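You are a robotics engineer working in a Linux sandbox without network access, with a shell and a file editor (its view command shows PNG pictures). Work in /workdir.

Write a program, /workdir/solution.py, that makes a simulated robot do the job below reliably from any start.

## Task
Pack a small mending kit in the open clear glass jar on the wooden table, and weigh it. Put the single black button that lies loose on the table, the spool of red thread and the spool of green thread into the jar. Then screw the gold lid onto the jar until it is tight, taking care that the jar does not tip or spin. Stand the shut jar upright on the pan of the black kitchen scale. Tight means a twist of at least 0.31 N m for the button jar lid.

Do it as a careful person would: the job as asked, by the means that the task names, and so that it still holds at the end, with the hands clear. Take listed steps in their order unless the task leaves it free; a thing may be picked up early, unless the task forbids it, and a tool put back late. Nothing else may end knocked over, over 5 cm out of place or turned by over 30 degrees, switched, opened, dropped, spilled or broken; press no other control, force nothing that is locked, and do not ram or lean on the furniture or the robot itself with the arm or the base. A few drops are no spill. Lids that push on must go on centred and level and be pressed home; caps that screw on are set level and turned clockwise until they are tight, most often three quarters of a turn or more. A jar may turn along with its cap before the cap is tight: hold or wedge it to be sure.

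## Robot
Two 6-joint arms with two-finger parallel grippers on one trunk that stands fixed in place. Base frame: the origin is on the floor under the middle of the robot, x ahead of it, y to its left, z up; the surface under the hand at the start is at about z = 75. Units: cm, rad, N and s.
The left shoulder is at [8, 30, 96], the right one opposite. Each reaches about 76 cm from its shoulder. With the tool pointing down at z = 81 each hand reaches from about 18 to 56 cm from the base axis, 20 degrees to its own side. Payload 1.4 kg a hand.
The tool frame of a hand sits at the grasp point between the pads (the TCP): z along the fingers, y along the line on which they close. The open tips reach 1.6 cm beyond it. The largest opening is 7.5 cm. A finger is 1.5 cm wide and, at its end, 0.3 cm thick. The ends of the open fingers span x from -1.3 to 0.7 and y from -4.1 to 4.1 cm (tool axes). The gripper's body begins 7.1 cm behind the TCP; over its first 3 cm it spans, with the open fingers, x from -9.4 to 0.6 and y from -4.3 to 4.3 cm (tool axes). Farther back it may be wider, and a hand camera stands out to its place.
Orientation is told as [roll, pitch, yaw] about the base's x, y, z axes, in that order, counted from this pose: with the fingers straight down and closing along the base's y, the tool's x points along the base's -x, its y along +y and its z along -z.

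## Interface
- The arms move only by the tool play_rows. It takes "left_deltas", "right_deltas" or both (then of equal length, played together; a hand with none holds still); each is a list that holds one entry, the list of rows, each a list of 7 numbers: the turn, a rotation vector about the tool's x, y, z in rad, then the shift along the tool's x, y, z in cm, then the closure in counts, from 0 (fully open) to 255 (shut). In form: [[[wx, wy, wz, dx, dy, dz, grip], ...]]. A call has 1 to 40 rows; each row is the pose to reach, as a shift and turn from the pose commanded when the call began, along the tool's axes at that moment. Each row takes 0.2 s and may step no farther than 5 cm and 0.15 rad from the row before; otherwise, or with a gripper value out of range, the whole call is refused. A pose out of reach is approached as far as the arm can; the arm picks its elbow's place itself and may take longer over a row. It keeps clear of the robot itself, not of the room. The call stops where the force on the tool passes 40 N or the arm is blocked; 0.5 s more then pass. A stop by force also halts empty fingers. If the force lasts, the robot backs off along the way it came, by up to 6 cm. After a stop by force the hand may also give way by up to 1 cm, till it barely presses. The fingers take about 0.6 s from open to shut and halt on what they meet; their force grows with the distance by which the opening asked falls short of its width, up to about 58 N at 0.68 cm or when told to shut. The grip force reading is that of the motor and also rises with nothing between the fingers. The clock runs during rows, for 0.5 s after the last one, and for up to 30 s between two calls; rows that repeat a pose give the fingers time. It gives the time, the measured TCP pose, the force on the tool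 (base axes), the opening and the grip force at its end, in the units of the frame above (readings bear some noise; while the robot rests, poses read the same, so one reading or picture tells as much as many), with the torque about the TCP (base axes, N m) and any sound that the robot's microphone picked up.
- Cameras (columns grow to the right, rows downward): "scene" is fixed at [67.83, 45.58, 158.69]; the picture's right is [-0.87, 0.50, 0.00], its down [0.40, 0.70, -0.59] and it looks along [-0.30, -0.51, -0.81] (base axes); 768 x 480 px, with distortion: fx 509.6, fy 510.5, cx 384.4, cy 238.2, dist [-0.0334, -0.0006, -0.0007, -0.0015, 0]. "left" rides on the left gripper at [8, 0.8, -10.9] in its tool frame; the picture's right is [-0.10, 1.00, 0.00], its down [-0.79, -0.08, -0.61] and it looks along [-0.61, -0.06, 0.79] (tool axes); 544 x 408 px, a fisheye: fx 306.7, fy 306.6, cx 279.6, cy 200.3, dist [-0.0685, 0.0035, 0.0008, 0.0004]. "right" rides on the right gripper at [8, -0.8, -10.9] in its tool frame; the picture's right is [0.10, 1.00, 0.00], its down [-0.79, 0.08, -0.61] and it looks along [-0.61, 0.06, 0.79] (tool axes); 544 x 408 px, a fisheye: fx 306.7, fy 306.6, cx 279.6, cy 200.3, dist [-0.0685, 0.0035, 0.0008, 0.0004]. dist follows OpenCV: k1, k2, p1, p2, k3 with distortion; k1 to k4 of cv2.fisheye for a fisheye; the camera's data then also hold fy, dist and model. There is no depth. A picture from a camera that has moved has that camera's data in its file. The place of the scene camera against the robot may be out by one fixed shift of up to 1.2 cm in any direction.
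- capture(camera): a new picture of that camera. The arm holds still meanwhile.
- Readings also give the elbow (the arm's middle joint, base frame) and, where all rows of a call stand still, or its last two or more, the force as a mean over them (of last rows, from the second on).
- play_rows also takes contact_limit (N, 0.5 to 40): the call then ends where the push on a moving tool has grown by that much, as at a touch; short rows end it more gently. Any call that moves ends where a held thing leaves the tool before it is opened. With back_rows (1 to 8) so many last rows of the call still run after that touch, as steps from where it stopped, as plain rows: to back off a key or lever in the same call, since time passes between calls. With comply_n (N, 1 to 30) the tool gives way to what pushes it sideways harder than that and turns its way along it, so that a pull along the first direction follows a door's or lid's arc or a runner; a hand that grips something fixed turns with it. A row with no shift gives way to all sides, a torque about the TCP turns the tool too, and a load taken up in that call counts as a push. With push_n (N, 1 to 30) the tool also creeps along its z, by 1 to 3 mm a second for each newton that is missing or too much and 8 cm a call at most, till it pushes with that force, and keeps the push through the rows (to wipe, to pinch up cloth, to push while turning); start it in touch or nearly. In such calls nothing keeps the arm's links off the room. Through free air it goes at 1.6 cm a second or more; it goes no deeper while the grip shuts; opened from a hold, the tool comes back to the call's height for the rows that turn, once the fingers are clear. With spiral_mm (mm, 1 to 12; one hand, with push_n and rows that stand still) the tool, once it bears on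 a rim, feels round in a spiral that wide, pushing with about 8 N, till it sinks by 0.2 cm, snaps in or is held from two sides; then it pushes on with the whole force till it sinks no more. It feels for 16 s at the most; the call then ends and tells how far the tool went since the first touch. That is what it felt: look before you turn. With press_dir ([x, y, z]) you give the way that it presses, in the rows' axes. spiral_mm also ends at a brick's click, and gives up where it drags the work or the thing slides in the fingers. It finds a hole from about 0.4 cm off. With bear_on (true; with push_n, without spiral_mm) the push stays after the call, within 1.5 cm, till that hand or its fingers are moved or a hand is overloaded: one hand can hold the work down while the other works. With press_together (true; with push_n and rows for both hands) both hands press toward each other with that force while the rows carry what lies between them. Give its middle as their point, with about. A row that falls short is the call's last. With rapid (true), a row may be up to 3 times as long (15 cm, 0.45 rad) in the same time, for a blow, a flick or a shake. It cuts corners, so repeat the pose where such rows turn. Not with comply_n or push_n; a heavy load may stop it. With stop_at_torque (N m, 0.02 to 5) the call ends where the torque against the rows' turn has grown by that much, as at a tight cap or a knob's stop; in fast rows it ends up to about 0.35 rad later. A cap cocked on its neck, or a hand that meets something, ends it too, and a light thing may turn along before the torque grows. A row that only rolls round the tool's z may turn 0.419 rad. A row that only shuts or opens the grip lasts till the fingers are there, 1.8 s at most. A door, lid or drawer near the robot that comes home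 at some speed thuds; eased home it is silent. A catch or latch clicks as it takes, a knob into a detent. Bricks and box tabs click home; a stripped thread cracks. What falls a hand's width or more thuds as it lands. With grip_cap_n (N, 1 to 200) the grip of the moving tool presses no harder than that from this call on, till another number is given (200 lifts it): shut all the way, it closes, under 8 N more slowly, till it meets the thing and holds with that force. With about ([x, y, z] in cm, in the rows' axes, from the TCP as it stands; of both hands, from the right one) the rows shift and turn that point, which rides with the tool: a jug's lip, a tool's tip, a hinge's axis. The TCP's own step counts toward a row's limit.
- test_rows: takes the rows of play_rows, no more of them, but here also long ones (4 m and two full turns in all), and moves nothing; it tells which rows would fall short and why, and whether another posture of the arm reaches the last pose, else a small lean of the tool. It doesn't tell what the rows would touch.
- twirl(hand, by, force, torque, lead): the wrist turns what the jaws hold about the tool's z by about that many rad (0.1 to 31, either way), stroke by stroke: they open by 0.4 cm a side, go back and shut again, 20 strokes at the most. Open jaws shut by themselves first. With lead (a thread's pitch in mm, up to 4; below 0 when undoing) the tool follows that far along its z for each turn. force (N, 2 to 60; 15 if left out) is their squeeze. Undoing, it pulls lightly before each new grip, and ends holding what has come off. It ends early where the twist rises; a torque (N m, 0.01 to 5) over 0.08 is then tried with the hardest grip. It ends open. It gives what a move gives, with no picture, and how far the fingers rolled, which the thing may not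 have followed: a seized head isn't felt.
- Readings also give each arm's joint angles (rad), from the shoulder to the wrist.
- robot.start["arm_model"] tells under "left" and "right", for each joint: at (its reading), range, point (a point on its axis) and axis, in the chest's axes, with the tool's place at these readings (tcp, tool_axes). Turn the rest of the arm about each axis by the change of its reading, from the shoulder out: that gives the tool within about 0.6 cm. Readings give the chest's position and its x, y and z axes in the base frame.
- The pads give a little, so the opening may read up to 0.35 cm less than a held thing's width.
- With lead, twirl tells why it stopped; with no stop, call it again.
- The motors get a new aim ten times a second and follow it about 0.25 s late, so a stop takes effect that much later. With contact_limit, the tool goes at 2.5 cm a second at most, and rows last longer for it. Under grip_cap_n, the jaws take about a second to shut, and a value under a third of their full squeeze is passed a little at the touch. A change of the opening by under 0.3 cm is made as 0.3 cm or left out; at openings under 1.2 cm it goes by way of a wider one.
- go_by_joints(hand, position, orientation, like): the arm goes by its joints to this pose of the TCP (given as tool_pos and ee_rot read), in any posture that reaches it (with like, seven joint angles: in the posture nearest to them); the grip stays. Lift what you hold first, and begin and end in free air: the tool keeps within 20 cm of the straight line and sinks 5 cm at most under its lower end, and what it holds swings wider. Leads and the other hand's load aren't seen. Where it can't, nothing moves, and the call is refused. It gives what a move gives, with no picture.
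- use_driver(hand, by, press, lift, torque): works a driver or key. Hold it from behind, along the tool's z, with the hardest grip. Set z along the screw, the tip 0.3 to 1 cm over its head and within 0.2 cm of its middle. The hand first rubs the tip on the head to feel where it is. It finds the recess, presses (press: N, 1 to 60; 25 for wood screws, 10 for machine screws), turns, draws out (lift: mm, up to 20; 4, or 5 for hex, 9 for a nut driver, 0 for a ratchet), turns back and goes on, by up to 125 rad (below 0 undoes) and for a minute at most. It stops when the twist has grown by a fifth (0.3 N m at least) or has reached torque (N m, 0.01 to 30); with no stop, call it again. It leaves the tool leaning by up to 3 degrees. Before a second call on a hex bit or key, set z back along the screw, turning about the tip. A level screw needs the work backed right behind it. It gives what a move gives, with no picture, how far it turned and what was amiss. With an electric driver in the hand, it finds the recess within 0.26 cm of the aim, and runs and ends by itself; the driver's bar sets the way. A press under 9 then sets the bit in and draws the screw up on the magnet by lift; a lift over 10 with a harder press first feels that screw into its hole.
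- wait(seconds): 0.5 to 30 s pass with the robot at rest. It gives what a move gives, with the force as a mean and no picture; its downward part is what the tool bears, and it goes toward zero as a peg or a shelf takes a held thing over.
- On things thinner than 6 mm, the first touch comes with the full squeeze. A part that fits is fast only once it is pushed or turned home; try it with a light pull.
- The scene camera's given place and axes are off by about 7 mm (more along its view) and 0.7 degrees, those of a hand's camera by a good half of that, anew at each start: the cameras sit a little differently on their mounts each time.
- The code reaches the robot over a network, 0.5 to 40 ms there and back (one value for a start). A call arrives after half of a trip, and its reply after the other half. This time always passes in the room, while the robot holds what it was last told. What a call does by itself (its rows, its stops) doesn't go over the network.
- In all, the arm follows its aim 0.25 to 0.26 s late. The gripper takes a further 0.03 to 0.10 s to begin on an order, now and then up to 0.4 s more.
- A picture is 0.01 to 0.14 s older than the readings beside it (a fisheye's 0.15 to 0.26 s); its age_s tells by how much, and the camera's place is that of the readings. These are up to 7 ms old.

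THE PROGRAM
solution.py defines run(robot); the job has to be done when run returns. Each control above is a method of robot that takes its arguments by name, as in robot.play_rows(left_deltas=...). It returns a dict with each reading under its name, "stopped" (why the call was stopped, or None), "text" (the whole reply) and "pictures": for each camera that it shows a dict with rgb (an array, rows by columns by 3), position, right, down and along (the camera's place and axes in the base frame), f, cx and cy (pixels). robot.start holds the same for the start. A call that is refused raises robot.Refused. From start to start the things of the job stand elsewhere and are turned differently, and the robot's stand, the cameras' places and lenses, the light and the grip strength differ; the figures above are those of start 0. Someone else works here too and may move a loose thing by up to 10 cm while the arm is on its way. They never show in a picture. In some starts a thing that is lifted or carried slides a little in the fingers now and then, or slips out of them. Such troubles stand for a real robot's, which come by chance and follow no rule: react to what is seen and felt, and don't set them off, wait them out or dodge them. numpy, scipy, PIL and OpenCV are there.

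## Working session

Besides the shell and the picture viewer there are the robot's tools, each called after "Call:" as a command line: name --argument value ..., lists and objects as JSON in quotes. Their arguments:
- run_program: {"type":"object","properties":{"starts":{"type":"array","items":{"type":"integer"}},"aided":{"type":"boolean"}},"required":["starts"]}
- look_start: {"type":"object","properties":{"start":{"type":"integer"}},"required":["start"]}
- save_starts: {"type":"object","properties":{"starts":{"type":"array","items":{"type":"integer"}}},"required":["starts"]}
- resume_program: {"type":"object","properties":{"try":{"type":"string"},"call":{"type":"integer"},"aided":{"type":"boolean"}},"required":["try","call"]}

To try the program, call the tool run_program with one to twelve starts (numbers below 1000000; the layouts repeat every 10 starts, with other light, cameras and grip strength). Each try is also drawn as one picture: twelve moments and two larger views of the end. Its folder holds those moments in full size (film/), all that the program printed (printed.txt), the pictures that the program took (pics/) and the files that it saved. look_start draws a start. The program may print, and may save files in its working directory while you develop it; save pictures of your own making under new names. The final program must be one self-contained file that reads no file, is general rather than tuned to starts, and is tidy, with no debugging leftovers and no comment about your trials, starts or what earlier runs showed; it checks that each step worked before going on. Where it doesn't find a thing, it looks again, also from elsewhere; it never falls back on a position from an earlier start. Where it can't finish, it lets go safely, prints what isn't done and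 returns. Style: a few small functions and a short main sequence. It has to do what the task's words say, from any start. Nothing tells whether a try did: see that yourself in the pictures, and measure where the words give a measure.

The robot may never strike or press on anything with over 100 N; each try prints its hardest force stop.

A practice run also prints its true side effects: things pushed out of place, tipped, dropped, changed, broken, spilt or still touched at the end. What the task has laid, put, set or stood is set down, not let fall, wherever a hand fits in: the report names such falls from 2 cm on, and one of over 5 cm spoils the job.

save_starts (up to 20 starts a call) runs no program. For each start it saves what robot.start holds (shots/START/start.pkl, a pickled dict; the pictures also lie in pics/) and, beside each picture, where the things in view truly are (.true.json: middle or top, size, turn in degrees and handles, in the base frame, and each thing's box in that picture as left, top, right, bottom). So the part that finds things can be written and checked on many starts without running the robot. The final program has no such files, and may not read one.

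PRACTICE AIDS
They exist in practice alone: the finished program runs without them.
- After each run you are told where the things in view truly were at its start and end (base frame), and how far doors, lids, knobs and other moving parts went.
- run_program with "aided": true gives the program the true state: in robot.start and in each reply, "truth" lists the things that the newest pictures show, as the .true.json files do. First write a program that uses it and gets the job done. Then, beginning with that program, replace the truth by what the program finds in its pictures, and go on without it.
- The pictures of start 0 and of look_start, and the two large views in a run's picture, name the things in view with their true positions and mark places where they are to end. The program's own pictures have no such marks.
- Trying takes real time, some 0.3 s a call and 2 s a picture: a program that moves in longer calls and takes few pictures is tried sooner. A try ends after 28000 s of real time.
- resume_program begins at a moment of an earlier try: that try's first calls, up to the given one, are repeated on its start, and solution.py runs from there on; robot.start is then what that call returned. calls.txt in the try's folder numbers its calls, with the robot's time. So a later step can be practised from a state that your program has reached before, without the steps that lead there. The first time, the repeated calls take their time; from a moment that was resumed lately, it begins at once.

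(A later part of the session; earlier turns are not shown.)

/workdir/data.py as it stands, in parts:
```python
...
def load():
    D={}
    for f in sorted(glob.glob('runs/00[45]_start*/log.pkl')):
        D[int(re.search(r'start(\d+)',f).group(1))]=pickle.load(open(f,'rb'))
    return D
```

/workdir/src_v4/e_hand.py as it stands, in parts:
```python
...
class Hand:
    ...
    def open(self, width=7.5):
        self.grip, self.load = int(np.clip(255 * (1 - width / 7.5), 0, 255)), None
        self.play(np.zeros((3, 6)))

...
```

View /workdir/v/a.png

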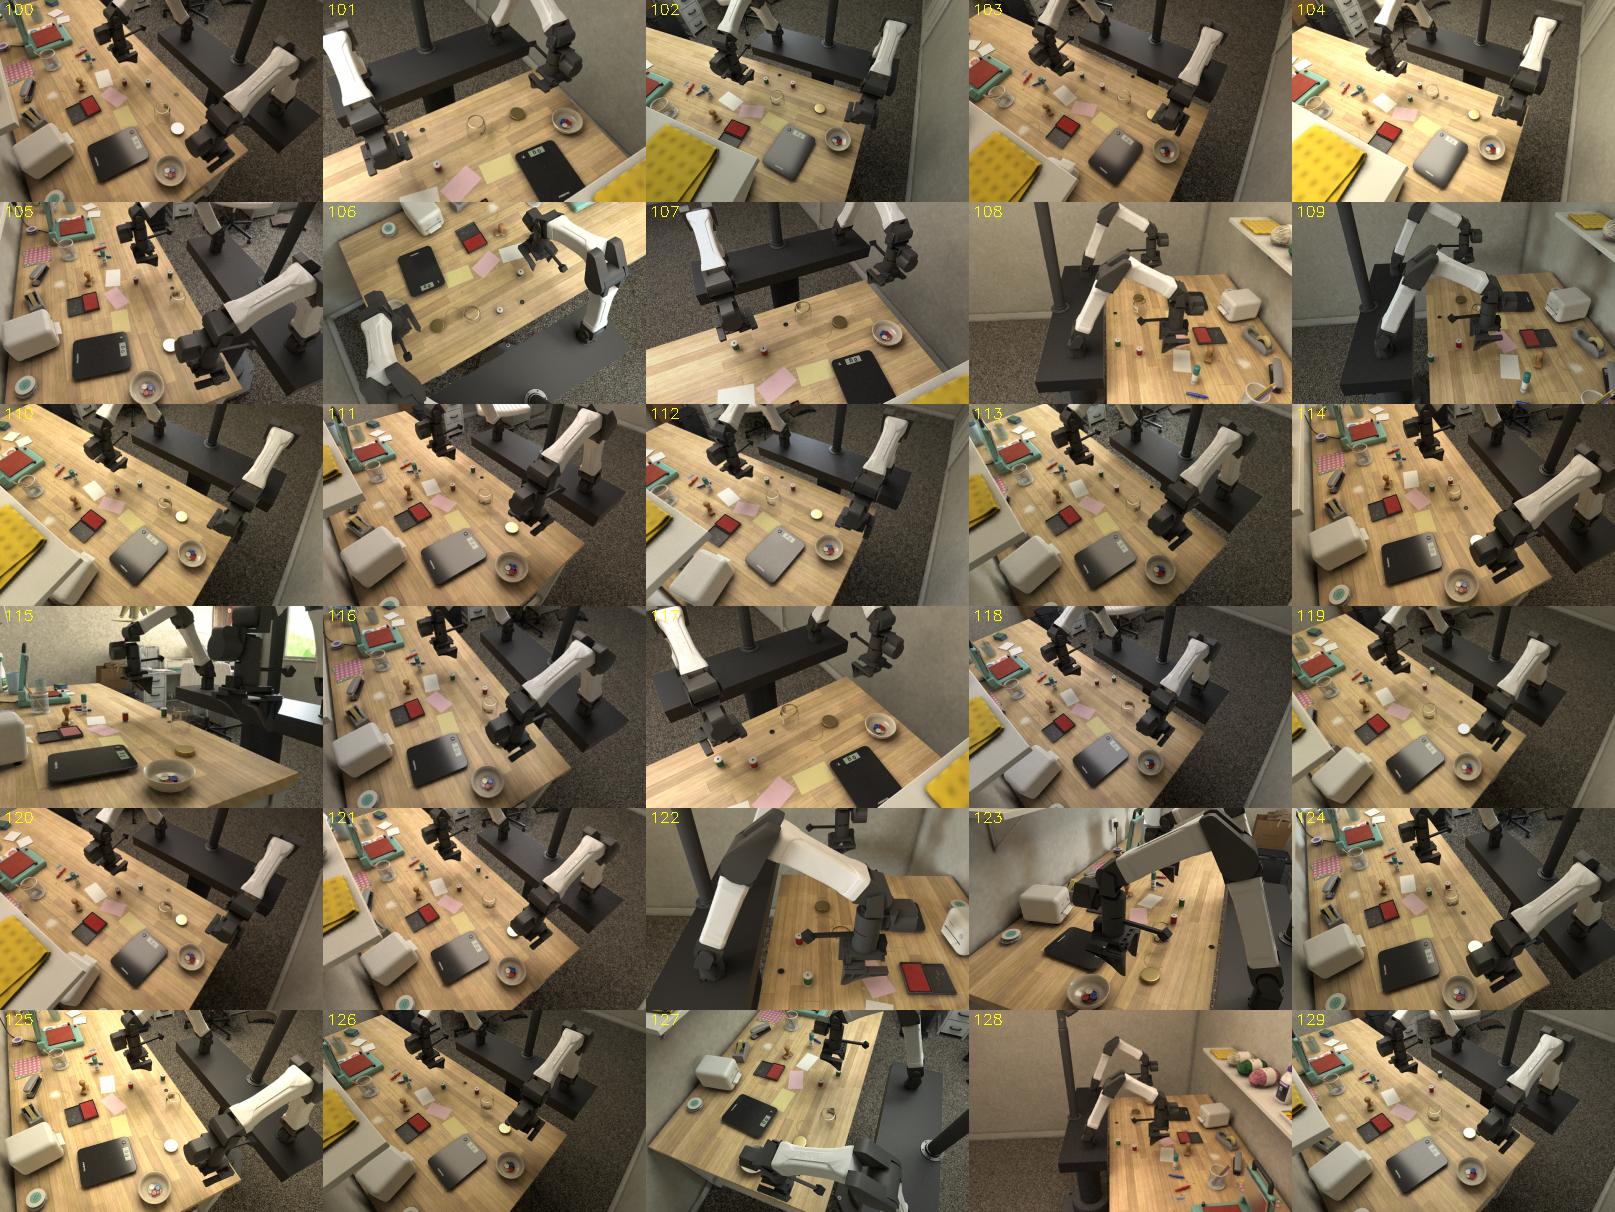

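View /workdir/v/b.png

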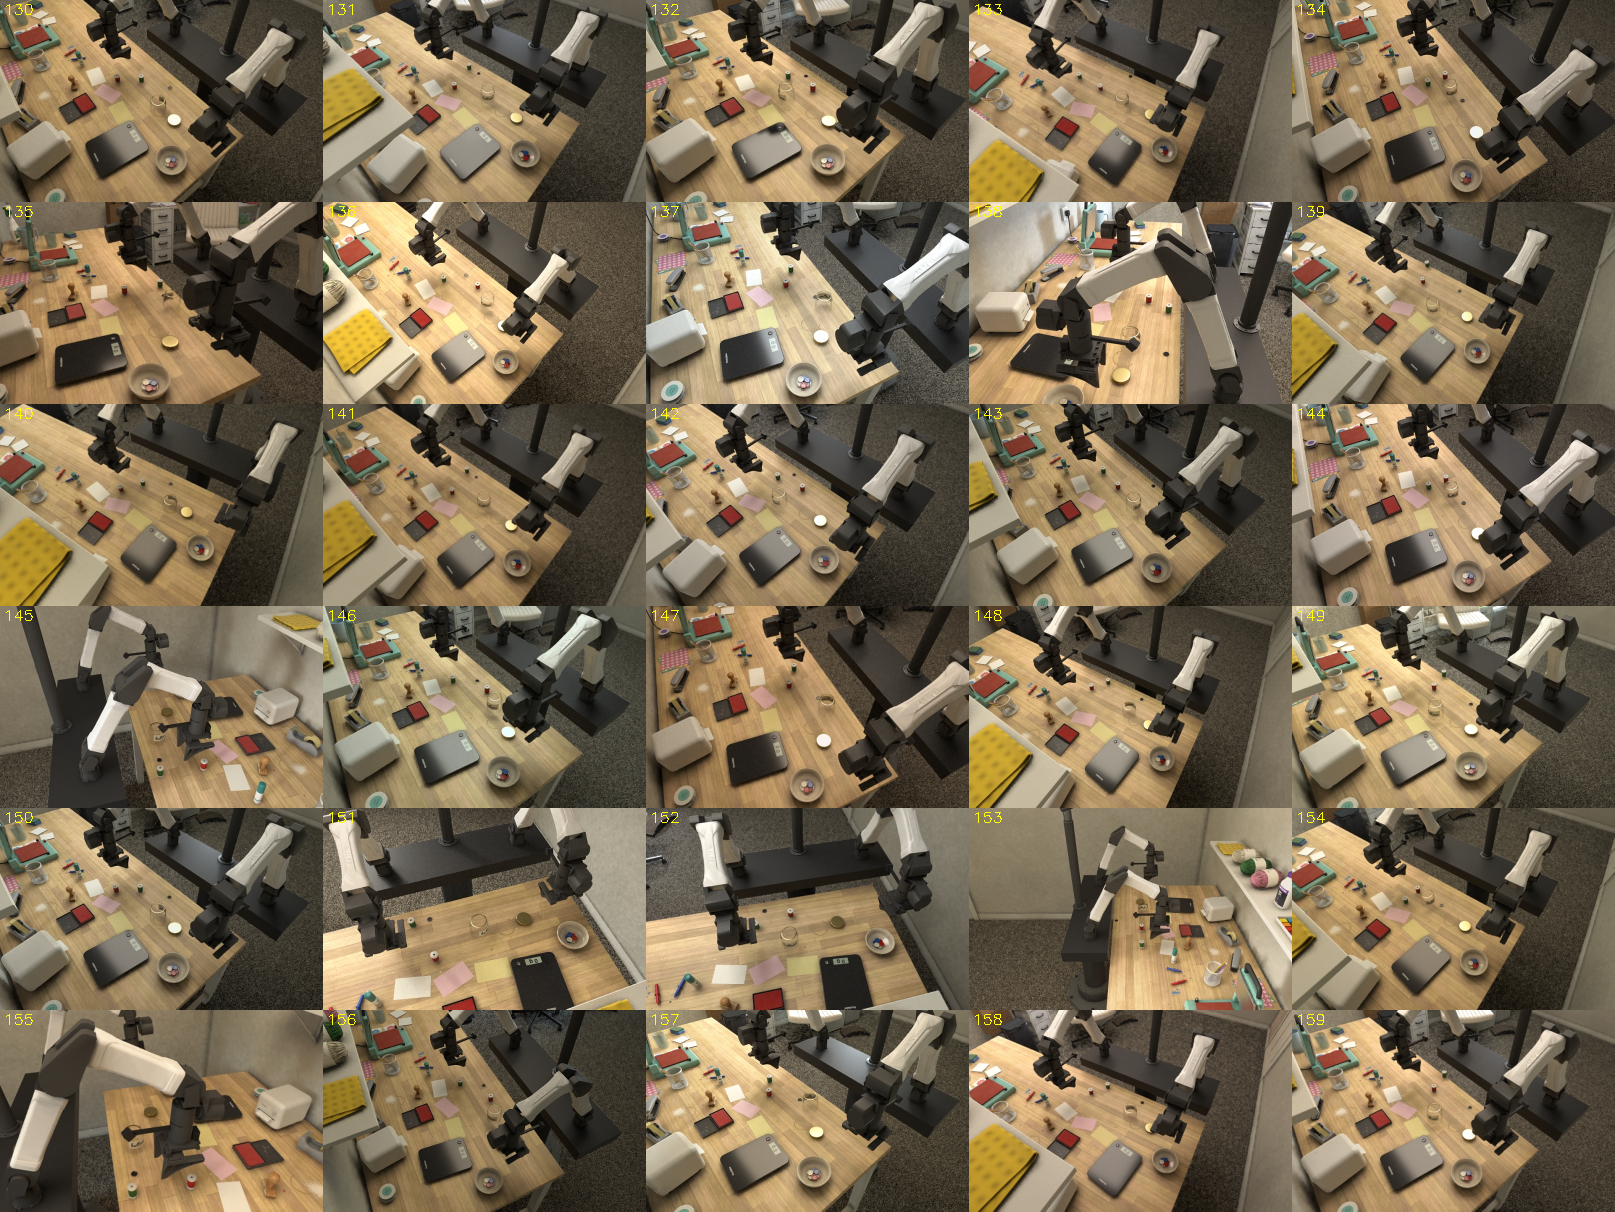

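```bash
cd /workdir && cat > t27.py <<'E'
import pickle,glob,numpy as np
np.set_printoptions(suppress=True,precision=0)
for n in list(range(30))+list(range(100,160)):
    f=f'shots/{n}/start.pkl' if not 20<=n<30 else f'runs/025_start{n}/start.pkl'
    p=pickle.load(open(f,'rb'))['pictures']['scene']
    P=np.array(p['position']); d=P-[38,0,75]; 
    if not (P[0]>50 and P[1]>20 and P[2]>135): print(n,P,'f%.0f'%p['f'],p['rgb'].shape,p['model'],'dist %.0f elev %.0f  mm/px %.1f'%(np.linalg.norm(d),np.degrees(np.arcsin(d[2]/np.linalg.norm(d))),10*np.linalg.norm(d)/p['f']))
E
python3 t27.py
```

```text
5 [ 86.  62. 133.] f544 (480, 768, 3) radial dist 98 elev 37  mm/px 1.8
7 [ 91. -56. 141.] f624 (480, 768, 3) radial dist 102 elev 41  mm/px 1.6
11 [ 66. -66. 147.] f624 (480, 768, 3) radial dist 102 elev 45  mm/px 1.6
18 [ 25.  71. 146.] f624 (480, 768, 3) radial dist 102 elev 44  mm/px 1.6
23 [ 15.  77. 138.] f624 (480, 768, 3) radial dist 102 elev 38  mm/px 1.6
26 [ 91. -38. 155.] f624 (480, 768, 3) radial dist 104 elev 51  mm/px 1.7
101 [ 91. -24. 162.] f624 (480, 768, 3) radial dist 105 elev 56  mm/px 1.7
106 [ 18.  10. 177.] f539 (480, 768, 3) radial dist 104 elev 77  mm/px 1.9
107 [ 96. -26. 157.] f558 (480, 768, 3) radial dist 104 elev 52  mm/px 1.9
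108 [  21. -103.  162.] f624 (480, 768, 3) radial dist 136 elev 40  mm/px 2.2
109 [  25. -101.  160.] f624 (480, 768, 3) radial dist 132 elev 40  mm/px 2.1
115 [ 88.  72. 106.] f624 (480, 768, 3) radial dist 93 elev 20  mm/px 1.5
117 [ 95. -35. 154.] f606 (480, 768, 3) radial dist 104 elev 50  mm/px 1.7
122 [ 32. -70. 142.] f624 (480, 768, 3) radial dist 97 elev 43  mm/px 1.6
123 [ 21.  79. 136.] f624 (480, 768, 3) radial dist 101 elev 37  mm/px 1.6
127 [ 29.  43. 160.] f508 (480, 768, 3) radial dist 96 elev 63  mm/px 1.9
128 [  22. -144.  173.] f624 (480, 768, 3) radial dist 175 elev 34  mm/px 2.8
135 [ 78.  67. 134.] f568 (480, 768, 3) radial dist 97 elev 37  mm/px 1.7
138 [ 24.  73. 143.] f620 (480, 768, 3) radial dist 101 elev 42  mm/px 1.6
145 [ 14. -96. 158.] f624 (480, 768, 3) radial dist 129 elev 40  mm/px 2.1
151 [ 92. -13. 165.] f607 (480, 768, 3) radial dist 105 elev 58  mm/px 1.7
152 [ 86. -15. 160.] f525 (480, 768, 3) radial dist 98 elev 59  mm/px 1.9
153 [  29. -140.  182.] f624 (480, 768, 3) radial dist 177 elev 37  mm/px 2.8
155 [ 29. -71. 137.] f560 (480, 768, 3) radial dist 95 elev 41  mm/px 1.7
```

Call:
run_program --starts '[106,108,115,122,123,127,128,135,138,153]'

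```text
start 106: the program ran to its end; ended at 390 s after 292 calls; force stops 0; side effects: none; picture: runs/029_start106/film.png
truly, at the start (base frame, cm): button middle [31.7, -18.6, 75.2], turned -17.0 degrees; button jar middle [37.0, 4.4, 79.9], turned 114.0 degrees; thread spool middle [33.1, -7.2, 77.1], turned 119.0 degrees; thread spool middle [43.6, -24.5, 77.1], turned -92.0 degrees; kitchen scale pan top [69.8, 14.8, 76.8], turned -96.0 degrees; button jar lid middle [41.0, 20.0, 75.7], turned -180.0 degrees; button middle [53.7, 34.0, 76.6], turned 116.0 degrees; button middle [53.7, 34.0, 75.9], turned 180.0 degrees; button middle [54.3, 32.9, 76.2], turned -69.0 degrees; button dish middle [55.0, 34.0, 77.1], turned -180.0 degrees; button middle [54.3, 35.1, 76.2], turned 5.0 degrees; button middle [55.7, 32.9, 76.6], turned 42.0 degrees; blank card middle [55.0, -28.0, 75.0], turned -102.0 degrees; button middle [55.7, 35.1, 76.6], turned 79.0 degrees; button middle [56.3, 34.0, 76.2], turned -32.0 degrees; glue stick middle [57.0, -40.0, 79.8], turned -180.0 degrees
truly, at the end (base frame, cm): button middle [70.2, 13.4, 77.4], turned -25.0 degrees; button jar middle [69.8, 14.7, 81.7], turned 127.0 degrees; thread spool middle [68.3, 14.6, 79.5], turned 59.0 degrees; thread spool middle [70.3, 14.8, 83.7], turned -23.0 degrees; kitchen scale pan top [69.8, 14.8, 76.8], turned -96.0 degrees; button middle [53.7, 34.0, 76.6], turned 116.0 degrees; button middle [54.3, 35.1, 76.2], turned 5.0 degrees; button middle [54.3, 32.9, 76.2], turned -69.0 degrees; button dish middle [55.0, 34.0, 77.1], turned -180.0 degrees; glue stick middle [57.0, -40.0, 79.8], turned -180.0 degrees; button middle [55.7, 35.1, 76.6], turned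 79.0 degrees; button middle [55.7, 32.9, 76.6], turned 42.0 degrees; button middle [56.3, 34.0, 76.2], turned -32.0 degrees; blank card middle [55.0, -28.0, 75.0], turned -102.0 degrees; plotter pen middle [56.7, -46.4, 75.8], turned -103.0 degrees; plotter pen middle [57.9, -54.6, 75.8], turned 96.0 degrees
truly, parts that move: kitchen scale tare button slides from 0 (shut) to 2 (open) mm: -0 at the start, -0 to -0 on the way, -0 at the end; label printer power button slides from 0 (shut) to 2 (open) mm: -0 at the start, -0 to -0 on the way, -0 at the end

start 108: the program ran to its end; ended at 694 s after 485 calls; force stops 0; side effects: none; picture: runs/029_start108/film.png
truly, at the start (base frame, cm): button middle [22.0, 7.5, 75.2], turned 132.0 degrees; button jar middle [35.1, 6.7, 79.9], turned -80.0 degrees; thread spool middle [31.7, -23.3, 77.1], turned -35.0 degrees; thread spool middle [22.4, -17.2, 77.1], turned -28.0 degrees; kitchen scale pan top [64.8, 14.8, 76.8], turned -96.0 degrees; button middle [48.7, 34.0, 76.6], turned 116.0 degrees; button middle [49.3, 32.9, 76.2], turned -69.0 degrees; button middle [48.7, 34.0, 75.9], turned 180.0 degrees; button jar lid middle [36.0, 20.0, 75.7], turned -180.0 degrees; button dish middle [50.0, 34.0, 77.1], turned -180.0 degrees; button middle [50.7, 32.9, 76.6], turned 42.0 degrees; button middle [49.3, 35.1, 76.2], turned 5.0 degrees; blank card middle [50.0, -28.0, 75.0], turned -102.0 degrees; button middle [50.7, 35.1, 76.6], turned 79.0 degrees; button middle [51.3, 34.0, 76.2], turned -32.0 degrees; glue stick middle [52.0, -40.0, 79.8], turned -180.0 degrees
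truly, at the end (base frame, cm): button middle [66.5, 13.8, 77.4], turned -77.0 degrees; button jar middle [64.4, 14.0, 81.7], turned -63.0 degrees; thread spool middle [64.7, 14.2, 79.6], turned -5.0 degrees; thread spool middle [63.8, 13.9, 83.8], turned 18.0 degrees; kitchen scale pan top [64.8, 14.8, 76.8], turned -96.0 degrees; button middle [48.7, 34.0, 76.6], turned 116.0 degrees; button middle [48.7, 34.0, 75.9], turned 180.0 degrees; button middle [49.3, 35.1, 76.2], turned 5.0 degrees; button middle [49.3, 32.9, 76.2], turned -69.0 degrees; button dish middle [50.0, 34.0, 77.1], turned -180.0 degrees; glue stick middle [52.0, -40.0, 79.8], turned -180.0 degrees; button middle [50.7, 35.1, 76.6], turned 79.0 degrees; button middle [50.7, 32.9, 76.6], turned 42.0 degrees; button middle [50.7, 35.1, 75.9], turned -106.0 degrees; button middle [50.7, 32.9, 75.9], turned -143.0 degrees; button middle [51.3, 34.0, 76.2], turned -32.0 degrees
truly, parts that move: kitchen scale tare button slides from 0 (shut) to 2 (open) mm: -0 at the start, -0 to -0 on the way, -0 at the end; label printer power button slides from 0 (shut) to 2 (open) mm: -0 at the start, -0 to -0 on the way, -0 at the end

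start 115: the program ran to its end; ended at 373 s after 281 calls; force stops 0; side effects: none; picture: runs/029_start115/film.png
truly, at the start (base frame, cm): button middle [33.3, -20.7, 75.2], turned 94.0 degrees; button jar middle [35.5, -8.7, 79.9], turned 22.0 degrees; thread spool middle [49.5, -30.0, 77.1], turned -13.0 degrees; thread spool middle [31.6, -28.4, 77.1], turned -12.0 degrees; kitchen scale pan top [74.8, 4.8, 76.8], turned -96.0 degrees; button middle [58.7, 24.0, 76.6], turned 116.0 degrees; button middle [59.3, 25.1, 76.2], turned 5.0 degrees; button jar lid middle [46.0, 10.0, 75.7], turned -180.0 degrees; button dish middle [60.0, 24.0, 77.1], turned -180.0 degrees; button middle [59.3, 22.9, 76.2], turned -69.0 degrees; button middle [60.7, 25.1, 76.6], turned 79.0 degrees; blank card middle [60.0, -38.0, 75.0], turned -102.0 degrees; button middle [60.7, 22.9, 76.6], turned 42.0 degrees; blank card middle [61.2, -23.5, 75.0], turned -71.0 degrees; button middle [61.3, 24.0, 76.2], turned -32.0 degrees; glue stick middle [62.0, -50.0, 79.8], turned -180.0 degrees
truly, at the end (base frame, cm): button middle [70.6, 8.6, 77.4], turned -177.0 degrees; button jar middle [71.2, 6.5, 81.7], turned 44.0 degrees; thread spool middle [71.4, 5.8, 79.1], turned 15.0 degrees; thread spool middle [72.2, 7.0, 81.7], turned 42.0 degrees; kitchen scale pan top [74.8, 4.8, 76.8], turned -96.0 degrees; button middle [58.7, 24.0, 76.6], turned 116.0 degrees; button middle [59.3, 25.1, 76.2], turned 5.0 degrees; blank card middle [60.0, -38.0, 75.0], turned -102.0 degrees
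truly, parts that move: kitchen scale tare button slides from 0 (shut) to 2 (open) mm: -0 at the start, -0 to -0 on the way, -0 at the end

start 122: the program ran to its end; ended at 358 s after 273 calls; force stops 0; side effects: none; picture: runs/029_start122/film.png
truly, at the start (base frame, cm): button middle [22.4, -21.6, 75.2], turned 33.0 degrees; button jar middle [41.3, -12.4, 79.9], turned 83.0 degrees; thread spool middle [27.6, -9.9, 77.1], turned -178.0 degrees; thread spool middle [30.9, -25.8, 77.1], turned -11.0 degrees; kitchen scale pan top [64.8, 4.8, 76.8], turned -96.0 degrees; button middle [48.7, 24.0, 76.6], turned 116.0 degrees; button middle [49.3, 25.1, 76.2], turned 5.0 degrees; button middle [48.7, 24.0, 75.9], turned 180.0 degrees; button dish middle [50.0, 24.0, 77.1], turned -180.0 degrees; button middle [50.7, 25.1, 76.6], turned 79.0 degrees; button middle [49.3, 22.9, 76.2], turned -69.0 degrees; button middle [50.7, 22.9, 76.6], turned 42.0 degrees; button middle [51.3, 24.0, 76.2], turned -32.0 degrees; blank card middle [50.0, -38.0, 75.0], turned -102.0 degrees; blank card middle [51.2, -23.5, 75.0], turned -71.0 degrees; button jar lid middle [36.0, 10.0, 75.7], turned -180.0 degrees
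truly, at the end (base frame, cm): button middle [64.5, 3.6, 77.4], turned 57.0 degrees; button jar middle [64.0, 3.9, 81.7], turned 114.0 degrees; thread spool middle [62.6, 3.9, 79.6], turned 144.0 degrees; thread spool middle [64.5, 4.1, 83.8], turned 10.0 degrees; kitchen scale pan top [64.8, 4.8, 76.8], turned -96.0 degrees; button middle [48.7, 24.0, 76.6], turned 116.0 degrees; button dish middle [50.0, 24.0, 77.1], turned -180.0 degrees; blank card middle [50.0, -38.0, 75.0], turned -102.0 degrees; button middle [50.7, 25.1, 76.6], turned 79.0 degrees; glue stick middle [52.0, -50.0, 79.8], turned -180.0 degrees; button middle [50.7, 22.9, 76.6], turned 42.0 degrees; blank card middle [51.2, -23.5, 75.0], turned -71.0 degrees; rubber stamp middle [62.0, -38.0, 78.9], turned -118.0 degrees
truly, parts that move: kitchen scale tare button slides from 0 (shut) to 2 (open) mm: -0 at the start, -0 to -0 on the way, -0 at the end; label printer power button slides from 0 (shut) to 2 (open) mm: -0 at the start, -0 to -0 on the way, -0 at the end

start 123: the program ran to its end; ended at 408 s after 301 calls; force stops 0; side effects: none; picture: runs/029_start123/film.png
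truly, at the start (base frame, cm): button middle [19.1, -1.9, 75.2], turned -65.0 degrees; button jar middle [37.2, 3.3, 79.9], turned -161.0 degrees; thread spool middle [35.5, -12.1, 77.1], turned -161.0 degrees; thread spool middle [35.0, -27.3, 77.1], turned -86.0 degrees; kitchen scale pan top [64.8, 14.8, 76.8], turned -96.0 degrees; button middle [48.7, 34.0, 76.6], turned 116.0 degrees; button middle [49.3, 32.9, 76.2], turned -69.0 degrees; button jar lid middle [36.0, 20.0, 75.7], turned -180.0 degrees; button middle [48.7, 34.0, 75.9], turned 180.0 degrees; button dish middle [50.0, 34.0, 77.1], turned -180.0 degrees; blank card middle [50.0, -28.0, 75.0], turned -102.0 degrees; button middle [50.7, 32.9, 76.6], turned 42.0 degrees; button middle [49.3, 35.1, 76.2], turned 5.0 degrees; button middle [50.7, 35.1, 76.6], turned 79.0 degrees; glue stick middle [52.0, -40.0, 79.8], turned -180.0 degrees; button middle [51.3, 34.0, 76.2], turned -32.0 degrees
truly, at the end (base frame, cm): button jar middle [64.1, 15.1, 81.7], turned -141.0 degrees; thread spool middle [64.9, 14.7, 78.6], turned 150.0 degrees; thread spool middle [62.5, 15.5, 79.7], turned 136.0 degrees; kitchen scale pan top [64.8, 14.8, 76.8], turned -96.0 degrees; button middle [48.7, 34.0, 76.6], turned 116.0 degrees; button middle [48.7, 34.0, 75.9], turned 180.0 degrees; button middle [49.3, 35.1, 76.2], turned 5.0 degrees; button middle [49.3, 32.9, 76.2], turned -69.0 degrees; button dish middle [50.0, 34.0, 77.1], turned -180.0 degrees; glue stick middle [52.0, -40.0, 79.8], turned -180.0 degrees; button middle [50.7, 35.1, 76.6], turned 79.0 degrees; button middle [50.7, 32.9, 76.6], turned 42.0 degrees; button middle [50.7, 35.1, 75.9], turned -106.0 degrees; button middle [51.3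, 34.0, 76.2], turned -32.0 degrees; blank card middle [50.0, -28.0, 75.0], turned -102.0 degrees; plotter pen middle [51.7, -46.4, 75.8], turned -103.0 degrees
truly, parts that move: kitchen scale tare button slides from 0 (shut) to 2 (open) mm: -0 at the start, -0 to -0 on the way, -0 at the end; label printer power button slides from 0 (shut) to 2 (open) mm: -0 at the start, -0 to -0 on the way, -0 at the end
I can't see the button, neither in the jar nor beside it.

start 127: the program ran to its end; ended at 365 s after 263 calls; force stops 0; side effects: none; picture: runs/029_start127/film.png
truly, at the start (base frame, cm): button middle [37.6, -11.6, 75.2], turned 77.0 degrees; button jar middle [37.8, -3.5, 79.9], turned -36.0 degrees; thread spool middle [47.6, -23.9, 77.1], turned 75.0 degrees; thread spool middle [40.9, -33.7, 77.1], turned 75.0 degrees; kitchen scale pan top [74.8, 4.8, 76.8], turned -96.0 degrees; button middle [58.7, 24.0, 76.6], turned 116.0 degrees; button middle [59.3, 25.1, 76.2], turned 5.0 degrees; button dish middle [60.0, 24.0, 77.1], turned -180.0 degrees; button middle [59.3, 22.9, 76.2], turned -69.0 degrees; button jar lid middle [46.0, 10.0, 75.7], turned -180.0 degrees; button middle [60.7, 25.1, 76.6], turned 79.0 degrees; button middle [60.7, 22.9, 76.6], turned 42.0 degrees; blank card middle [60.0, -38.0, 75.0], turned -102.0 degrees; blank card middle [61.2, -23.5, 75.0], turned -71.0 degrees; glue stick middle [62.0, -50.0, 79.8], turned -180.0 degrees; blank card middle [62.4, -9.0, 75.0], turned -96.0 degrees
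truly, at the end (base frame, cm): button middle [71.0, 5.9, 77.4], turned 84.0 degrees; button jar middle [72.1, 5.4, 81.7], turned -7.0 degrees; thread spool middle [72.7, 5.1, 79.6], turned 72.0 degrees; thread spool middle [71.6, 5.9, 84.0], turned 145.0 degrees; kitchen scale pan top [74.8, 4.8, 76.8], turned -96.0 degrees; blank card middle [60.0, -38.0, 75.0], turned -102.0 degrees; button middle [58.7, 24.0, 76.6], turned 116.0 degrees; button middle [59.3, 25.1, 76.2], turned 5.0 degrees; glue stick middle [62.0, -50.0, 79.8], turned -180.0 degrees; button dish middle [60.0, 24.0, 77.1], turned -180.0 degrees; button middle [59.3, 22.9, 76.2], turned -69.0 degrees; button middle [60.7, 25.1, 76.6], turned 79.0 degrees
truly, parts that move: kitchen scale tare button slides from 0 (shut) to 2 (open) mm: -0 at the start, -0 to -0 on the way, -0 at the end; label printer power button slides from 0 (shut) to 2 (open) mm: -0 at the start, -0 to -0 on the way, -0 at the end

start 128: the program ran to its end; ended at 769 s after 528 calls; force stops 0; side effects: none; picture: runs/029_start128/film.png
truly, at the start (base frame, cm): button middle [22.0, 7.5, 75.2], turned 132.0 degrees; button jar middle [35.1, 6.7, 79.9], turned -80.0 degrees; thread spool middle [31.7, -23.3, 77.1], turned -35.0 degrees; thread spool middle [22.4, -17.2, 77.1], turned -28.0 degrees; kitchen scale pan top [64.8, 14.8, 76.8], turned -96.0 degrees; button middle [48.7, 34.0, 76.6], turned 116.0 degrees; button middle [49.3, 32.9, 76.2], turned -69.0 degrees; button jar lid middle [36.0, 20.0, 75.7], turned -180.0 degrees; button middle [48.7, 34.0, 75.9], turned 180.0 degrees; button dish middle [50.0, 34.0, 77.1], turned -180.0 degrees; button middle [50.7, 32.9,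 76.6], turned 42.0 degrees; button middle [49.3, 35.1, 76.2], turned 5.0 degrees; blank card middle [50.0, -28.0, 75.0], turned -102.0 degrees; button middle [50.7, 35.1, 76.6], turned 79.0 degrees; button middle [51.3, 34.0, 76.2], turned -32.0 degrees; glue stick middle [52.0, -40.0, 79.8], turned -180.0 degrees
truly, at the end (base frame, cm): button middle [64.8, 13.8, 77.4], turned -165.0 degrees; button jar middle [65.8, 14.0, 81.7], turned -64.0 degrees; thread spool middle [67.2, 14.6, 79.5], turned -16.0 degrees; thread spool middle [65.3, 13.8, 83.7], turned 14.0 degrees; kitchen scale pan top [64.8, 14.8, 76.8], turned -96.0 degrees; button middle [48.7, 34.0, 76.6], turned 116.0 degrees; button middle [48.7, 34.0, 75.9], turned 180.0 degrees; button middle [49.3, 35.1, 76.2], turned 5.0 degrees; button middle [49.3, 32.9, 76.2], turned -69.0 degrees; button dish middle [50.0, 34.0, 77.1], turned -180.0 degrees; button middle [50.7, 35.1, 76.6], turned 79.0 degrees; glue stick middle [52.0, -40.0, 79.8], turned -180.0 degrees; button middle [50.7, 32.9, 76.6], turned 42.0 degrees; button middle [50.7, 32.9, 75.9], turned -143.0 degrees; button middle [51.3, 34.0, 76.2], turned -32.0 degrees; plotter pen middle [51.7, -46.4, 75.8], turned -103.0 degrees
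truly, parts that move: kitchen scale tare button slides from 0 (shut) to 2 (open) mm: -0 at the start, -0 to -0 on the way, -0 at the end; label printer power button slides from 0 (shut) to 2 (open) mm: -0 at the start, -0 to -0 on the way, -0 at the end
Stopped: the jar is not to be seen upright. Not done: stand the jar on the scale.

start 135: the program ran to its end; ended at 344 s after 259 calls; force stops 0; side effects: none; picture: runs/029_start135/film.png
truly, at the start (base frame, cm): button middle [33.3, -20.7, 75.2], turned 94.0 degrees; button jar middle [35.5, -8.7, 79.9], turned 22.0 degrees; thread spool middle [49.5, -30.0, 77.1], turned -13.0 degrees; thread spool middle [31.6, -28.4, 77.1], turned -12.0 degrees; kitchen scale pan top [74.8, 4.8, 76.8], turned -96.0 degrees; button middle [58.7, 24.0, 76.6], turned 116.0 degrees; button middle [59.3, 25.1, 76.2], turned 5.0 degrees; button dish middle [60.0, 24.0, 77.1], turned -180.0 degrees; button middle [59.3, 22.9, 76.2], turned -69.0 degrees; button jar lid middle [46.0, 10.0, 75.7], turned -180.0 degrees; button middle [60.7, 25.1, 76.6], turned 79.0 degrees; blank card middle [60.0, -38.0, 75.0], turned -102.0 degrees; button middle [60.7, 25.1, 75.9], turned -106.0 degrees; button middle [60.7, 22.9, 76.6], turned 42.0 degrees; blank card middle [61.2, -23.5, 75.0], turned -71.0 degrees; button middle [61.3, 24.0, 76.2], turned -32.0 degrees
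truly, at the end (base frame, cm): button middle [72.2, 5.1, 77.4], turned 172.0 degrees; button jar middle [73.1, 6.6, 81.7], turned 54.0 degrees; thread spool middle [74.1, 6.1, 79.7], turned 51.0 degrees; thread spool middle [72.9, 6.8, 84.0], turned 62.0 degrees; kitchen scale pan top [74.8, 4.8, 76.8], turned -96.0 degrees; button middle [58.7, 24.0, 76.6], turned 116.0 degrees; button middle [59.3, 25.1, 76.2], turned 5.0 degrees; button dish middle [60.0, 24.0, 77.1], turned -180.0 degrees; button middle [59.3, 22.9, 76.2], turned -69.0 degrees
truly, parts that move: kitchen scale tare button slides from 0 (shut) to 2 (open) mm: -0 at the start, -0 to -0 on the way, -0 at the end; label printer power button slides from 0 (shut) to 2 (open) mm: -0 at the start, -0 to -0 on the way, -0 at the end

start 138: the program ran to its end; ended at 770 s after 525 calls; force stops 0; side effects: button jar tipped; picture: runs/029_start138/film.png
truly, at the start (base frame, cm): button middle [22.0, 7.5, 75.2], turned 132.0 degrees; button jar middle [35.1, 6.7, 79.9], turned -80.0 degrees; thread spool middle [31.7, -23.3, 77.1], turned -35.0 degrees; thread spool middle [22.4, -17.2, 77.1], turned -28.0 degrees; kitchen scale pan top [64.8, 14.8, 76.8], turned -96.0 degrees; button middle [48.7, 34.0, 76.6], turned 116.0 degrees; button middle [49.3, 32.9, 76.2], turned -69.0 degrees; button jar lid middle [36.0, 20.0, 75.7], turned -180.0 degrees; button middle [48.7, 34.0, 75.9], turned 180.0 degrees; button dish middle [50.0, 34.0, 77.1], turned -180.0 degrees; button middle [50.7, 32.9, 76.6], turned 42.0 degrees; button middle [49.3, 35.1, 76.2], turned 5.0 degrees; blank card middle [50.0, -28.0, 75.0], turned -102.0 degrees; button middle [50.7, 35.1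, 76.6], turned 79.0 degrees; button middle [51.3, 34.0, 76.2], turned -32.0 degrees; glue stick middle [52.0, -40.0, 79.8], turned -180.0 degrees
truly, at the end (base frame, cm): button jar middle [44.6, 0.0, 78.5], turned -158.0 degrees; thread spool middle [43.9, 2.1, 76.7], turned 20.0 degrees; thread spool middle [45.8, -2.3, 77.1], turned 24.0 degrees; kitchen scale pan top [64.8, 14.8, 76.8], turned -96.0 degrees; glue stick middle [52.0, -40.0, 79.8], turned -180.0 degrees; button middle [48.7, 34.0, 76.6], turned 116.0 degrees; button middle [48.7, 34.0, 75.9], turned 180.0 degrees; button middle [49.3, 35.1, 76.2], turned 5.0 degrees; button dish middle [50.0, 34.0, 77.1], turned -180.0 degrees; button middle [49.3, 32.9, 76.2], turned -69.0 degrees; button middle [50.7, 35.1, 76.6], turned 79.0 degrees; button middle [50.7, 32.9, 76.6], turned 42.0 degrees; button middle [50.7, 32.9, 75.9], turned -143.0 degrees; button middle [51.3, 34.0, 76.2], turned -32.0 degrees; blank card middle [50.0, -28.0, 75.0], turned -102.0 degrees; plotter pen middle [51.7, -46.4, 75.8], turned -103.0 degrees
truly, parts that move: kitchen scale tare button slides from 0 (shut) to 2 (open) mm: -0 at the start, -0 to -0 on the way, -0 at the end; label printer power button slides from 0 (shut) to 2 (open) mm: -0 at the start, -0 to -0 on the way, -0 at the end
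Stopped: the jar is not to be seen upright. Not done: stand the jar on the scale.

start 153: the program ran to its end; ended at 407 s after 292 calls; force stops 0; side effects: none; picture: runs/029_start153/film.png
truly, at the start (base frame, cm): button middle [19.1, -1.9, 75.2], turned -65.0 degrees; button jar middle [37.2, 3.3, 79.9], turned -161.0 degrees; thread spool middle [35.5, -12.1, 77.1], turned -161.0 degrees; thread spool middle [35.0, -27.3, 77.1], turned -86.0 degrees; kitchen scale pan top [64.8, 14.8, 76.8], turned -96.0 degrees; button middle [48.7, 34.0, 76.6], turned 116.0 degrees; button middle [49.3, 32.9, 76.2], turned -69.0 degrees; button jar lid middle [36.0, 20.0, 75.7], turned -180.0 degrees; button middle [48.7, 34.0, 75.9], turned 180.0 degrees; button dish middle [50.0, 34.0, 77.1], turned -180.0 degrees; blank card middle [50.0, -28.0, 75.0], turned -102.0 degrees; button middle [50.7, 32.9, 76.6], turned 42.0 degrees; button middle [49.3, 35.1, 76.2], turned 5.0 degrees; button middle [50.7, 35.1, 76.6], turned 79.0 degrees; glue stick middle [52.0, -40.0, 79.8], turned -180.0 degrees; button middle [51.3, 34.0, 76.2], turned -32.0 degrees
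truly, at the end (base frame, cm): button middle [65.6, 12.9, 77.4], turned 39.0 degrees; button jar middle [64.8, 14.5, 81.7], turned -140.0 degrees; thread spool middle [63.9, 15.6, 79.3], turned -172.0 degrees; thread spool middle [65.1, 14.0, 83.5], turned -20.0 degrees; kitchen scale pan top [64.8, 14.8, 76.8], turned -96.0 degrees; button middle [48.7, 34.0, 76.6], turned 116.0 degrees; button middle [48.7, 34.0, 75.9], turned 180.0 degrees; button middle [49.3, 32.9, 76.2], turned -69.0 degrees; button middle [49.3, 35.1, 76.2], turned 5.0 degrees; button dish middle [50.0, 34.0, 77.1], turned -180.0 degrees; glue stick middle [52.0, -40.0, 79.8], turned -180.0 degrees; button middle [50.7, 32.9, 76.6], turned 42.0 degrees; button middle [50.7, 35.1, 76.6], turned 79.0 degrees; button middle [50.7, 32.9, 75.9], turned -143.0 degrees; button middle [50.7, 35.1, 75.9], turned -106.0 degrees; button middle [51.3, 34.0, 76.2], turned -32.0 degrees
truly, parts that move: kitchen scale tare button slides from 0 (shut) to 2 (open) mm: -0 at the start, -0 to -0 on the way, -0 at the end; label printer power button slides from 0 (shut) to 2 (open) mm: -0 at the start, -0 to -0 on the way, -0 at the end
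```

```bash
cd /workdir; cat tr.py; python3 tr.py '029*' 40 2>&1 | cut -c1-2600
```

```text
# tr.py GLOB: what was unusual in each trace
import sys,glob,re
for d in sorted(glob.glob('runs/'+sys.argv[1])):
    T=open(d+'/trace.txt').read().split('\n'); out=[];tw=[];lids=[]
    for l in T:
        w=l.split()
        if len(w)<3: continue
        k=w[2]; vec=lambda: list(map(float,re.search(r'\[(.*?)\]',l).group(1).split()))
        if k=='twist': tw.append(w); continue
        if k=='fix' and (max(map(abs,vec()[:3]))<1.0 or int(w[0][1:])<25): continue
        if k=='find':
            m=re.search(r' (-?\d\.\d\d) \[.*\] (\S+) (\S+)$',l)
            if m.group(3) in('1.50','11'): continue
            if float(m.group(1))>0.5 and m.group(3) not in ('12','42'): continue
        if k in('choose','mount','ring','held','STEP','greenness','carry'): continue
        if k=='shut' and float(w[4])>1.9: continue
        if k=='touch' and abs(float(w[4]))<0.6: continue
        if k=='mouth' and float(w[3])>0.5 and max(map(abs,vec()[:2]))<0.3: continue
        if k=='sight' and float(w[3])>0.5 and max(map(abs,vec()))<0.7: continue
        if k=='inside' and float(w[-1]): continue
        if k=='lid': lids.append('%.1f'%vec()[2]); continue
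        if k=='!' and 'thud' in l: l=w[0]+' thud'
        out.append(re.sub(r' t\d+ ',' ',l).replace('the ','').replace('spool of ','').replace(' thread','')[:90])
    print('==',d[5:],open(d+'/printed.txt').read().strip()[-300:],'lid',' '.join(lids[:12]),'twist',' '.join(tw[-1][3:7]) if tw else '')
    print('  ',' | '.join(out[:int(sys.argv[2]) if len(sys.argv)>2 else 14]))
== 029_start106  lid 2.7 2.0 0.1 -0.0 -0.1 -0.1 -0.1 -0.3 twist 276 -0.01 0.64 -0.56
   #50 thud | #64 find red 0.00 [33.04 -7.13 77.15] None 1 | #64 FAILED red is not where it was | #68 find red 0.00 [34.54 -5.63 77.15] None 2.50 | #68 find red 0.00 [44.04 3.87 77.15] None 12 | #89 find red 0.68 [25.26 -12.13 77.15] None 42 | #89 FAILED red keeps moving | #271 find scale 0.76 [67.67 16.27 76.80] -6.11 12 | #279 find scale 0.54 [68.11 16.84 76.80] -8.33 12 | #292 find scale 0.76 [67.62 16.31 76.80] -5.56 12
== 029_start108  lid 3.0 2.1 0.1 0.1 0.0 -0.1 -0.1 -0.2 twist 268 -0.02 0.54 -0.49
   #58 unregistered right 0 | #93 thud | #289 find scale 0.64 [62.87 16.80 76.80] -6.11 12 | #297 find scale 0.59 [62.82 16.89 76.80] -5.56 12 | #309 find shut jar 0.39 [64.36 16.18 86.95] None 3 | #330 find shut jar 0.41 [64.39 16.16 86.95] None 42 | #330 FAILED jar is not to be seen upright | #331 find shut jar 0.39 [64.59 16.38 86.95] None 3 | #352 find shut jar 0.41 [64.56 16.40 86.95] None 42 | #352 FAILED jar is not to be seen upright | #353 find shut jar 0.39 [64.36 16.21 86.95] None 3 | #374 find shut jar 0.40 [64.58 16.39 86.95] None 42 | #374 FAILED jar is not to be seen upright | #375 find shut jar 0.41 [64.39 16.23 86.95] None 3 | #396 find shut jar 0.41 [64.58 16.43 86.95] None 42 | #396 FAILED jar is not to be seen upright | #397 find shut jar 0.41 [64.36 16.18 86.95] None 3 | #418 find shut jar 0.40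 [64.58 16.43 86.95] None 42 | #418 FAILED jar is not to be seen upright | #419 find shut jar 0.40 [64.37 16.12 86.95] None 3 | #440 find shut jar 0.40 [64.44 16.42 86.95] None 42 | #440 FAILED jar is not to be seen upright | #441 find shut jar 0.41 [64.55 16.34 86.95] None 3 | #462 find shut jar 0.41 [64.40 16.21 86.95] None 42 | #462 FAILED jar is not to be seen upright | #463 find shut jar 0.40 [64.46 16.35 86.95] None 3 | #484 find shut jar 0.42 [64.54 16.35 86.95] None 42 | #485 find scale 0.58 [62.87 16.89 76.80] -6.11 12
== 029_start115  lid 2.4 2.2 1.0 2.8 2.1 0.0 -0.0 -0.1 -0.1 -0.2 -0.2 twist 272 0.01 0.64 -0.54
   #54 thud | #158 FAILED lid does not go onto neck | #182 sight 0.80 [-0.37 0.84 -0.57] | #260 find scale 0.55 [73.18 6.71 76.80] -6.11 12 | #268 find scale 0.54 [73.22 6.71 76.80] -6.11 12 | #281 find scale 0.57 [73.22 6.67 76.80] -6.67 12
== 029_start122  lid 2.1 2.2 0.2 0.1 0.1 0.0 -0.0 -0.1 twist 272 -0.03 0.59 -0.49
   #52 thud | #66 find red 0.00 [27.37 -10.11 77.15] None 1 | #66 FAILED red is not where it was | #70 find red 0.00 [30.11 -12.11 76.40] 152.78 2.50 | #70 find red 0.81 [31.46 -13.65 77.15] None 12 | #70 FAILED red keeps moving | #93 mouth 0.90 [0.32 0.17 -0.37] | #250 find scale 0.74 [61.71 5.87 76.80] -4.44 12 | #259 find scale 0.67 [61.76 5.87 76.80] -6.11 12 | #273 find scale 0.68 [61.44 6.00 76.80] -3.33 12
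== 029_start123 I can't see the button, neither in the jar nor beside it. lid 2.5 2.1 -0.0 -0.1 -0.2 -0.2 -0.3 -0.4 twist 268 -0.04 0.58 -0.45
   #38 shut right 0.00 42.50 | #40 FAILED fingers missed button | #46 find button 0.04 [15.90 -3.50 75.20] None 2.50 | #46 find button 0.77 [21.63 -10.11 75.20] None 12 | #46 FAILED button keeps moving | #56 unregistered right 0 | #72 thud | #76 inside button 0 | #97 find button 0.22 [86.76 -34.98 75.20] None 42 | #279 find scale 0.77 [62.20 15.56 76.80] -5.56 12 | #288 find scale 0.74 [62.42 15.47 76.80] -6.67 12 | #295 ! r as arm can: row 1 (row 1: arm can't take that pose from this posture; short by 0. | #301 find scale 0.73 [62.24 15.56 76.80] -5.56 12
== 029_start127  lid 2.4 2.0 -0.2 -0.2 -0.3 -0.3 -0.4 -0.5 twist 272 -0.01 0.56 -0.52
   #52 thud | #237 find scale 0.69 [70.96 2.98 76.80] -6.67 12 | #246 find scale 0.42 [70.73 2.31 76.80] -7.22 12 | #263 find scale 0.66 [70.96 2.93 76.80] -6.67 12
== 029_start128 Stopped: the jar is not to be seen upright. Not done: stand the jar on the scale. lid 2.9 2.1 0.9 2.8 2.2 0.0 -0.0 -0.1 -0.1 -0.2 -0.2 twist 268 -0.05 0.56 -0.51
   #195 FAILED lid does not go onto neck | #215 sight 0.76 [0.39 -0.84 0.06] | #286 find scale 0.52 [63.67 15.56 76.80] -5.00 12 | #296 find scale 0.49 [63.71 15.64 76.80] -4.44 12 | #309 find shut jar 0.32 [65.69 15.34 86.95] None 3 | #330 find shut jar 0.33 [65.69 15.35 86.95] None 42 | #330 FAILED jar is not to be seen upright | #331 find shut jar 0.34 [65.74 15.27 86.95] None 3 | #352 find shut jar 0.36 [65.63 15.21 86.95] None 42 | #352 FAILED jar is not to be seen upright | #353 find shut jar 0.35 [65.64 15.34 86.95] None 3 | #374 find shut jar 0.36 [65.71 15.26 86.95] None 42 | #374 FAILED jar is not to be seen upright | #375 find shut jar 0.34 [65.77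 15.23 86.95] None 3 | #396 find shut jar 0.37 [65.67 15.34 86.95] None 42 | #396 FAILED jar is not to be seen upright | #397 find shut jar 0.30 [65.77 15.46 86.95] None 3 | #418 find shut jar 0.37 [65.67 15.38 86.95] None 42 | #418 FAILED jar is not to be seen upright | #419 find shut jar 0.33 [65.73 15.34 86.95] None 3 | #440 find shut jar 0.30 [65.76 15.33 86.95] None 42 | #440 FAILED jar is not to be seen upright | #441 find shut jar 0.35 [65.73 15.33 86.95] None 3 | #462 find shut jar 0.29 [65.79 15.42 86.95] None 42 | #462 FAILED jar is not to be seen upright | #463 find shut jar 0.32 [65.78 15.20 86.95] None 3 | #484 find shut jar 0.33 [65.74 15.26 86.95] None 42 | #484 FAILED jar is not to be seen upright | #485 find shut jar 0.32 [65.70 15.34 86.95] None 3 | #506 find shut jar 0.38 [65.78 15.33 86.95] None 42 | #506 FAILED jar is not to be seen upright | #507 find shut jar 0.31 [65.78 15.24 86.95] None 3 | #528 find shut jar 0.33 [65.63 15.29 86.95] None 42 | #528 FAILED jar is not to be seen upright
== 029_start135  lid 2.9 2.0 0.0 0.0 -0.1 -0.1 -0.2 -0.2 twist 268 -0.04 0.54 -0.42
   #23 find jar 0.40 [36.83 -10.24 83.20] None 32 | #48 mouth 0.90 [-0.34 -0.30 0.67] | #51 thud | #73 find jar 0.50 [36.97 -9.78 83.20] None 2.50 | #77 mouth 0.69 [-0.32 -0.33 0.56] | #235 find scale 0.74 [74.69 5.16 76.80] -3.89 12 | #244 find scale 0.71 [74.78 5.07 76.80] -4.44 12 | #252 touch left 0.86 6 [-8.80 3.10 1.20] | #259 find scale 0.68 [74.78 5.16 76.80] -3.89 12
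== 029_start138 Stopped: the jar is not to be seen upright. Not done: stand the jar on the scale. lid 2.5 2.2 0.1 0.1 -0.0 -0.1 -0.1 -0.2 twist 268 -0.02 0.58 -0.51
   #19 unregistered right 0 | #23 find lid 0.45 [34.25 23.29 76.45] None 32 | #29 FAILED button keeps moving | #55 shut right 0.00 21.30 | #57 FAILED fingers missed button | #66 unregistered right 0 | #88 thud | #92 inside button 0 | #96 unregistered right 0 | #113 find button 0.54 [33.47 4.31 75.20] None 42 | #119 unregistered right 0 | #124 unregistered right 0 | #147 unregistered right 0 | #147 find green 0.32 [20.65 -17.59 77.15] None 2.50 | #147 find green 0.32 [20.65 -17.59 77.15] None 12 | #151 unregistered right 0 | #168 find green 0.63 [20.93 -17.91 77.15] None 42 | #214 find lid 0.13 [34.67 20.28 76.45] None 2.50 | #214 find lid 0.76 [35.01 19.16 76.45] None 12 | #214 FAILED lid keeps moving | #224 sight 0.63 [-0.67 0.04 0.71] | #316 find scale 0.72 [61.31 14.09 76.80] -6.11 12 | #320 ! stopped in row 8 (left hand): held thing left tool; commanded pose is now measured  | #320 FAILED left hand stopped (stopped in row 8 (left hand): held thing left tool; command | #325 ! ached as far as arm can: row 5 (row 5: arm would meet robot's body; short by 2.1 cm | #328 find shut jar 0.03 [36.72 9.02 86.95] None 3 | #332 unregistered right 0 | #349 find shut jar 0.23 [40.01 -13.40 85.15] None 42 | #349 FAILED jar is not to be seen upright | #350 find shut jar 0.04 [36.51 8.82 86.95] None 3 | #354 unregistered right 0 | #371 find shut jar 0.23 [39.68 -13.18 85.15] None 42 | #371 FAILED jar is not to be seen upright | #372 find shut jar 0.04 [36.53 8.81 86.95] None 3 | #376 unregistered right 0 | #393 find shut jar 0.24 [39.67 -13.28 85.15] None 42 | #393 FAILED jar is not to be seen upright | #394 find shut jar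 0.04 [35.41 6.23 85.15] None 3 | #398 unregistered right 0 | #415 find shut jar 0.24 [39.98 -13.16 85.15] None 42
== 029_start153  lid 3.1 2.0 0.1 -0.0 -0.1 -0.1 -0.2 -0.2 twist 268 -0.04 0.54 -0.50
   #23 find jar 0.45 [38.40 8.95 83.20] None 32 | #44 find jar 0.47 [38.56 8.78 83.20] None 2.50 | #47 mouth 0.82 [-0.40 -0.39 0.76] | #50 thud | #54 find jar 0.42 [38.32 9.03 83.20] None 2.50 | #71 find jar 0.40 [38.50 8.66 83.20] None 2.50 | #74 mouth 0.66 [-0.38 -0.26 0.72] | #81 find jar 0.46 [38.58 8.78 83.20] None 2.50 | #98 find jar 0.33 [38.49 8.59 83.20] None 2.50 | #101 mouth 0.64 [-0.37 -0.24 0.70] | #110 find jar 0.47 [38.62 8.80 83.20] None 2.50 | #114 find jar 0.48 [38.38 8.83 83.20] None 2.50 | #174 sight 0.74 [0.26 -0.98 0.21] | #250 find scale 0.64 [64.47 19.91 76.80] -5.56 12 | #259 find scale 0.53 [64.47 20.00 76.80] -5.56 12 | #265 ! r as arm can: row 1 (row 1: arm can't take that pose from this posture; short by 0. | #270 find shut jar 0.39 [66.40 20.49 86.95] None 3 | #291 find shut jar 0.43 [66.41 20.51 86.95] None 42 | #292 find scale 0.55 [64.47 19.91 76.80] -5.56 12
```

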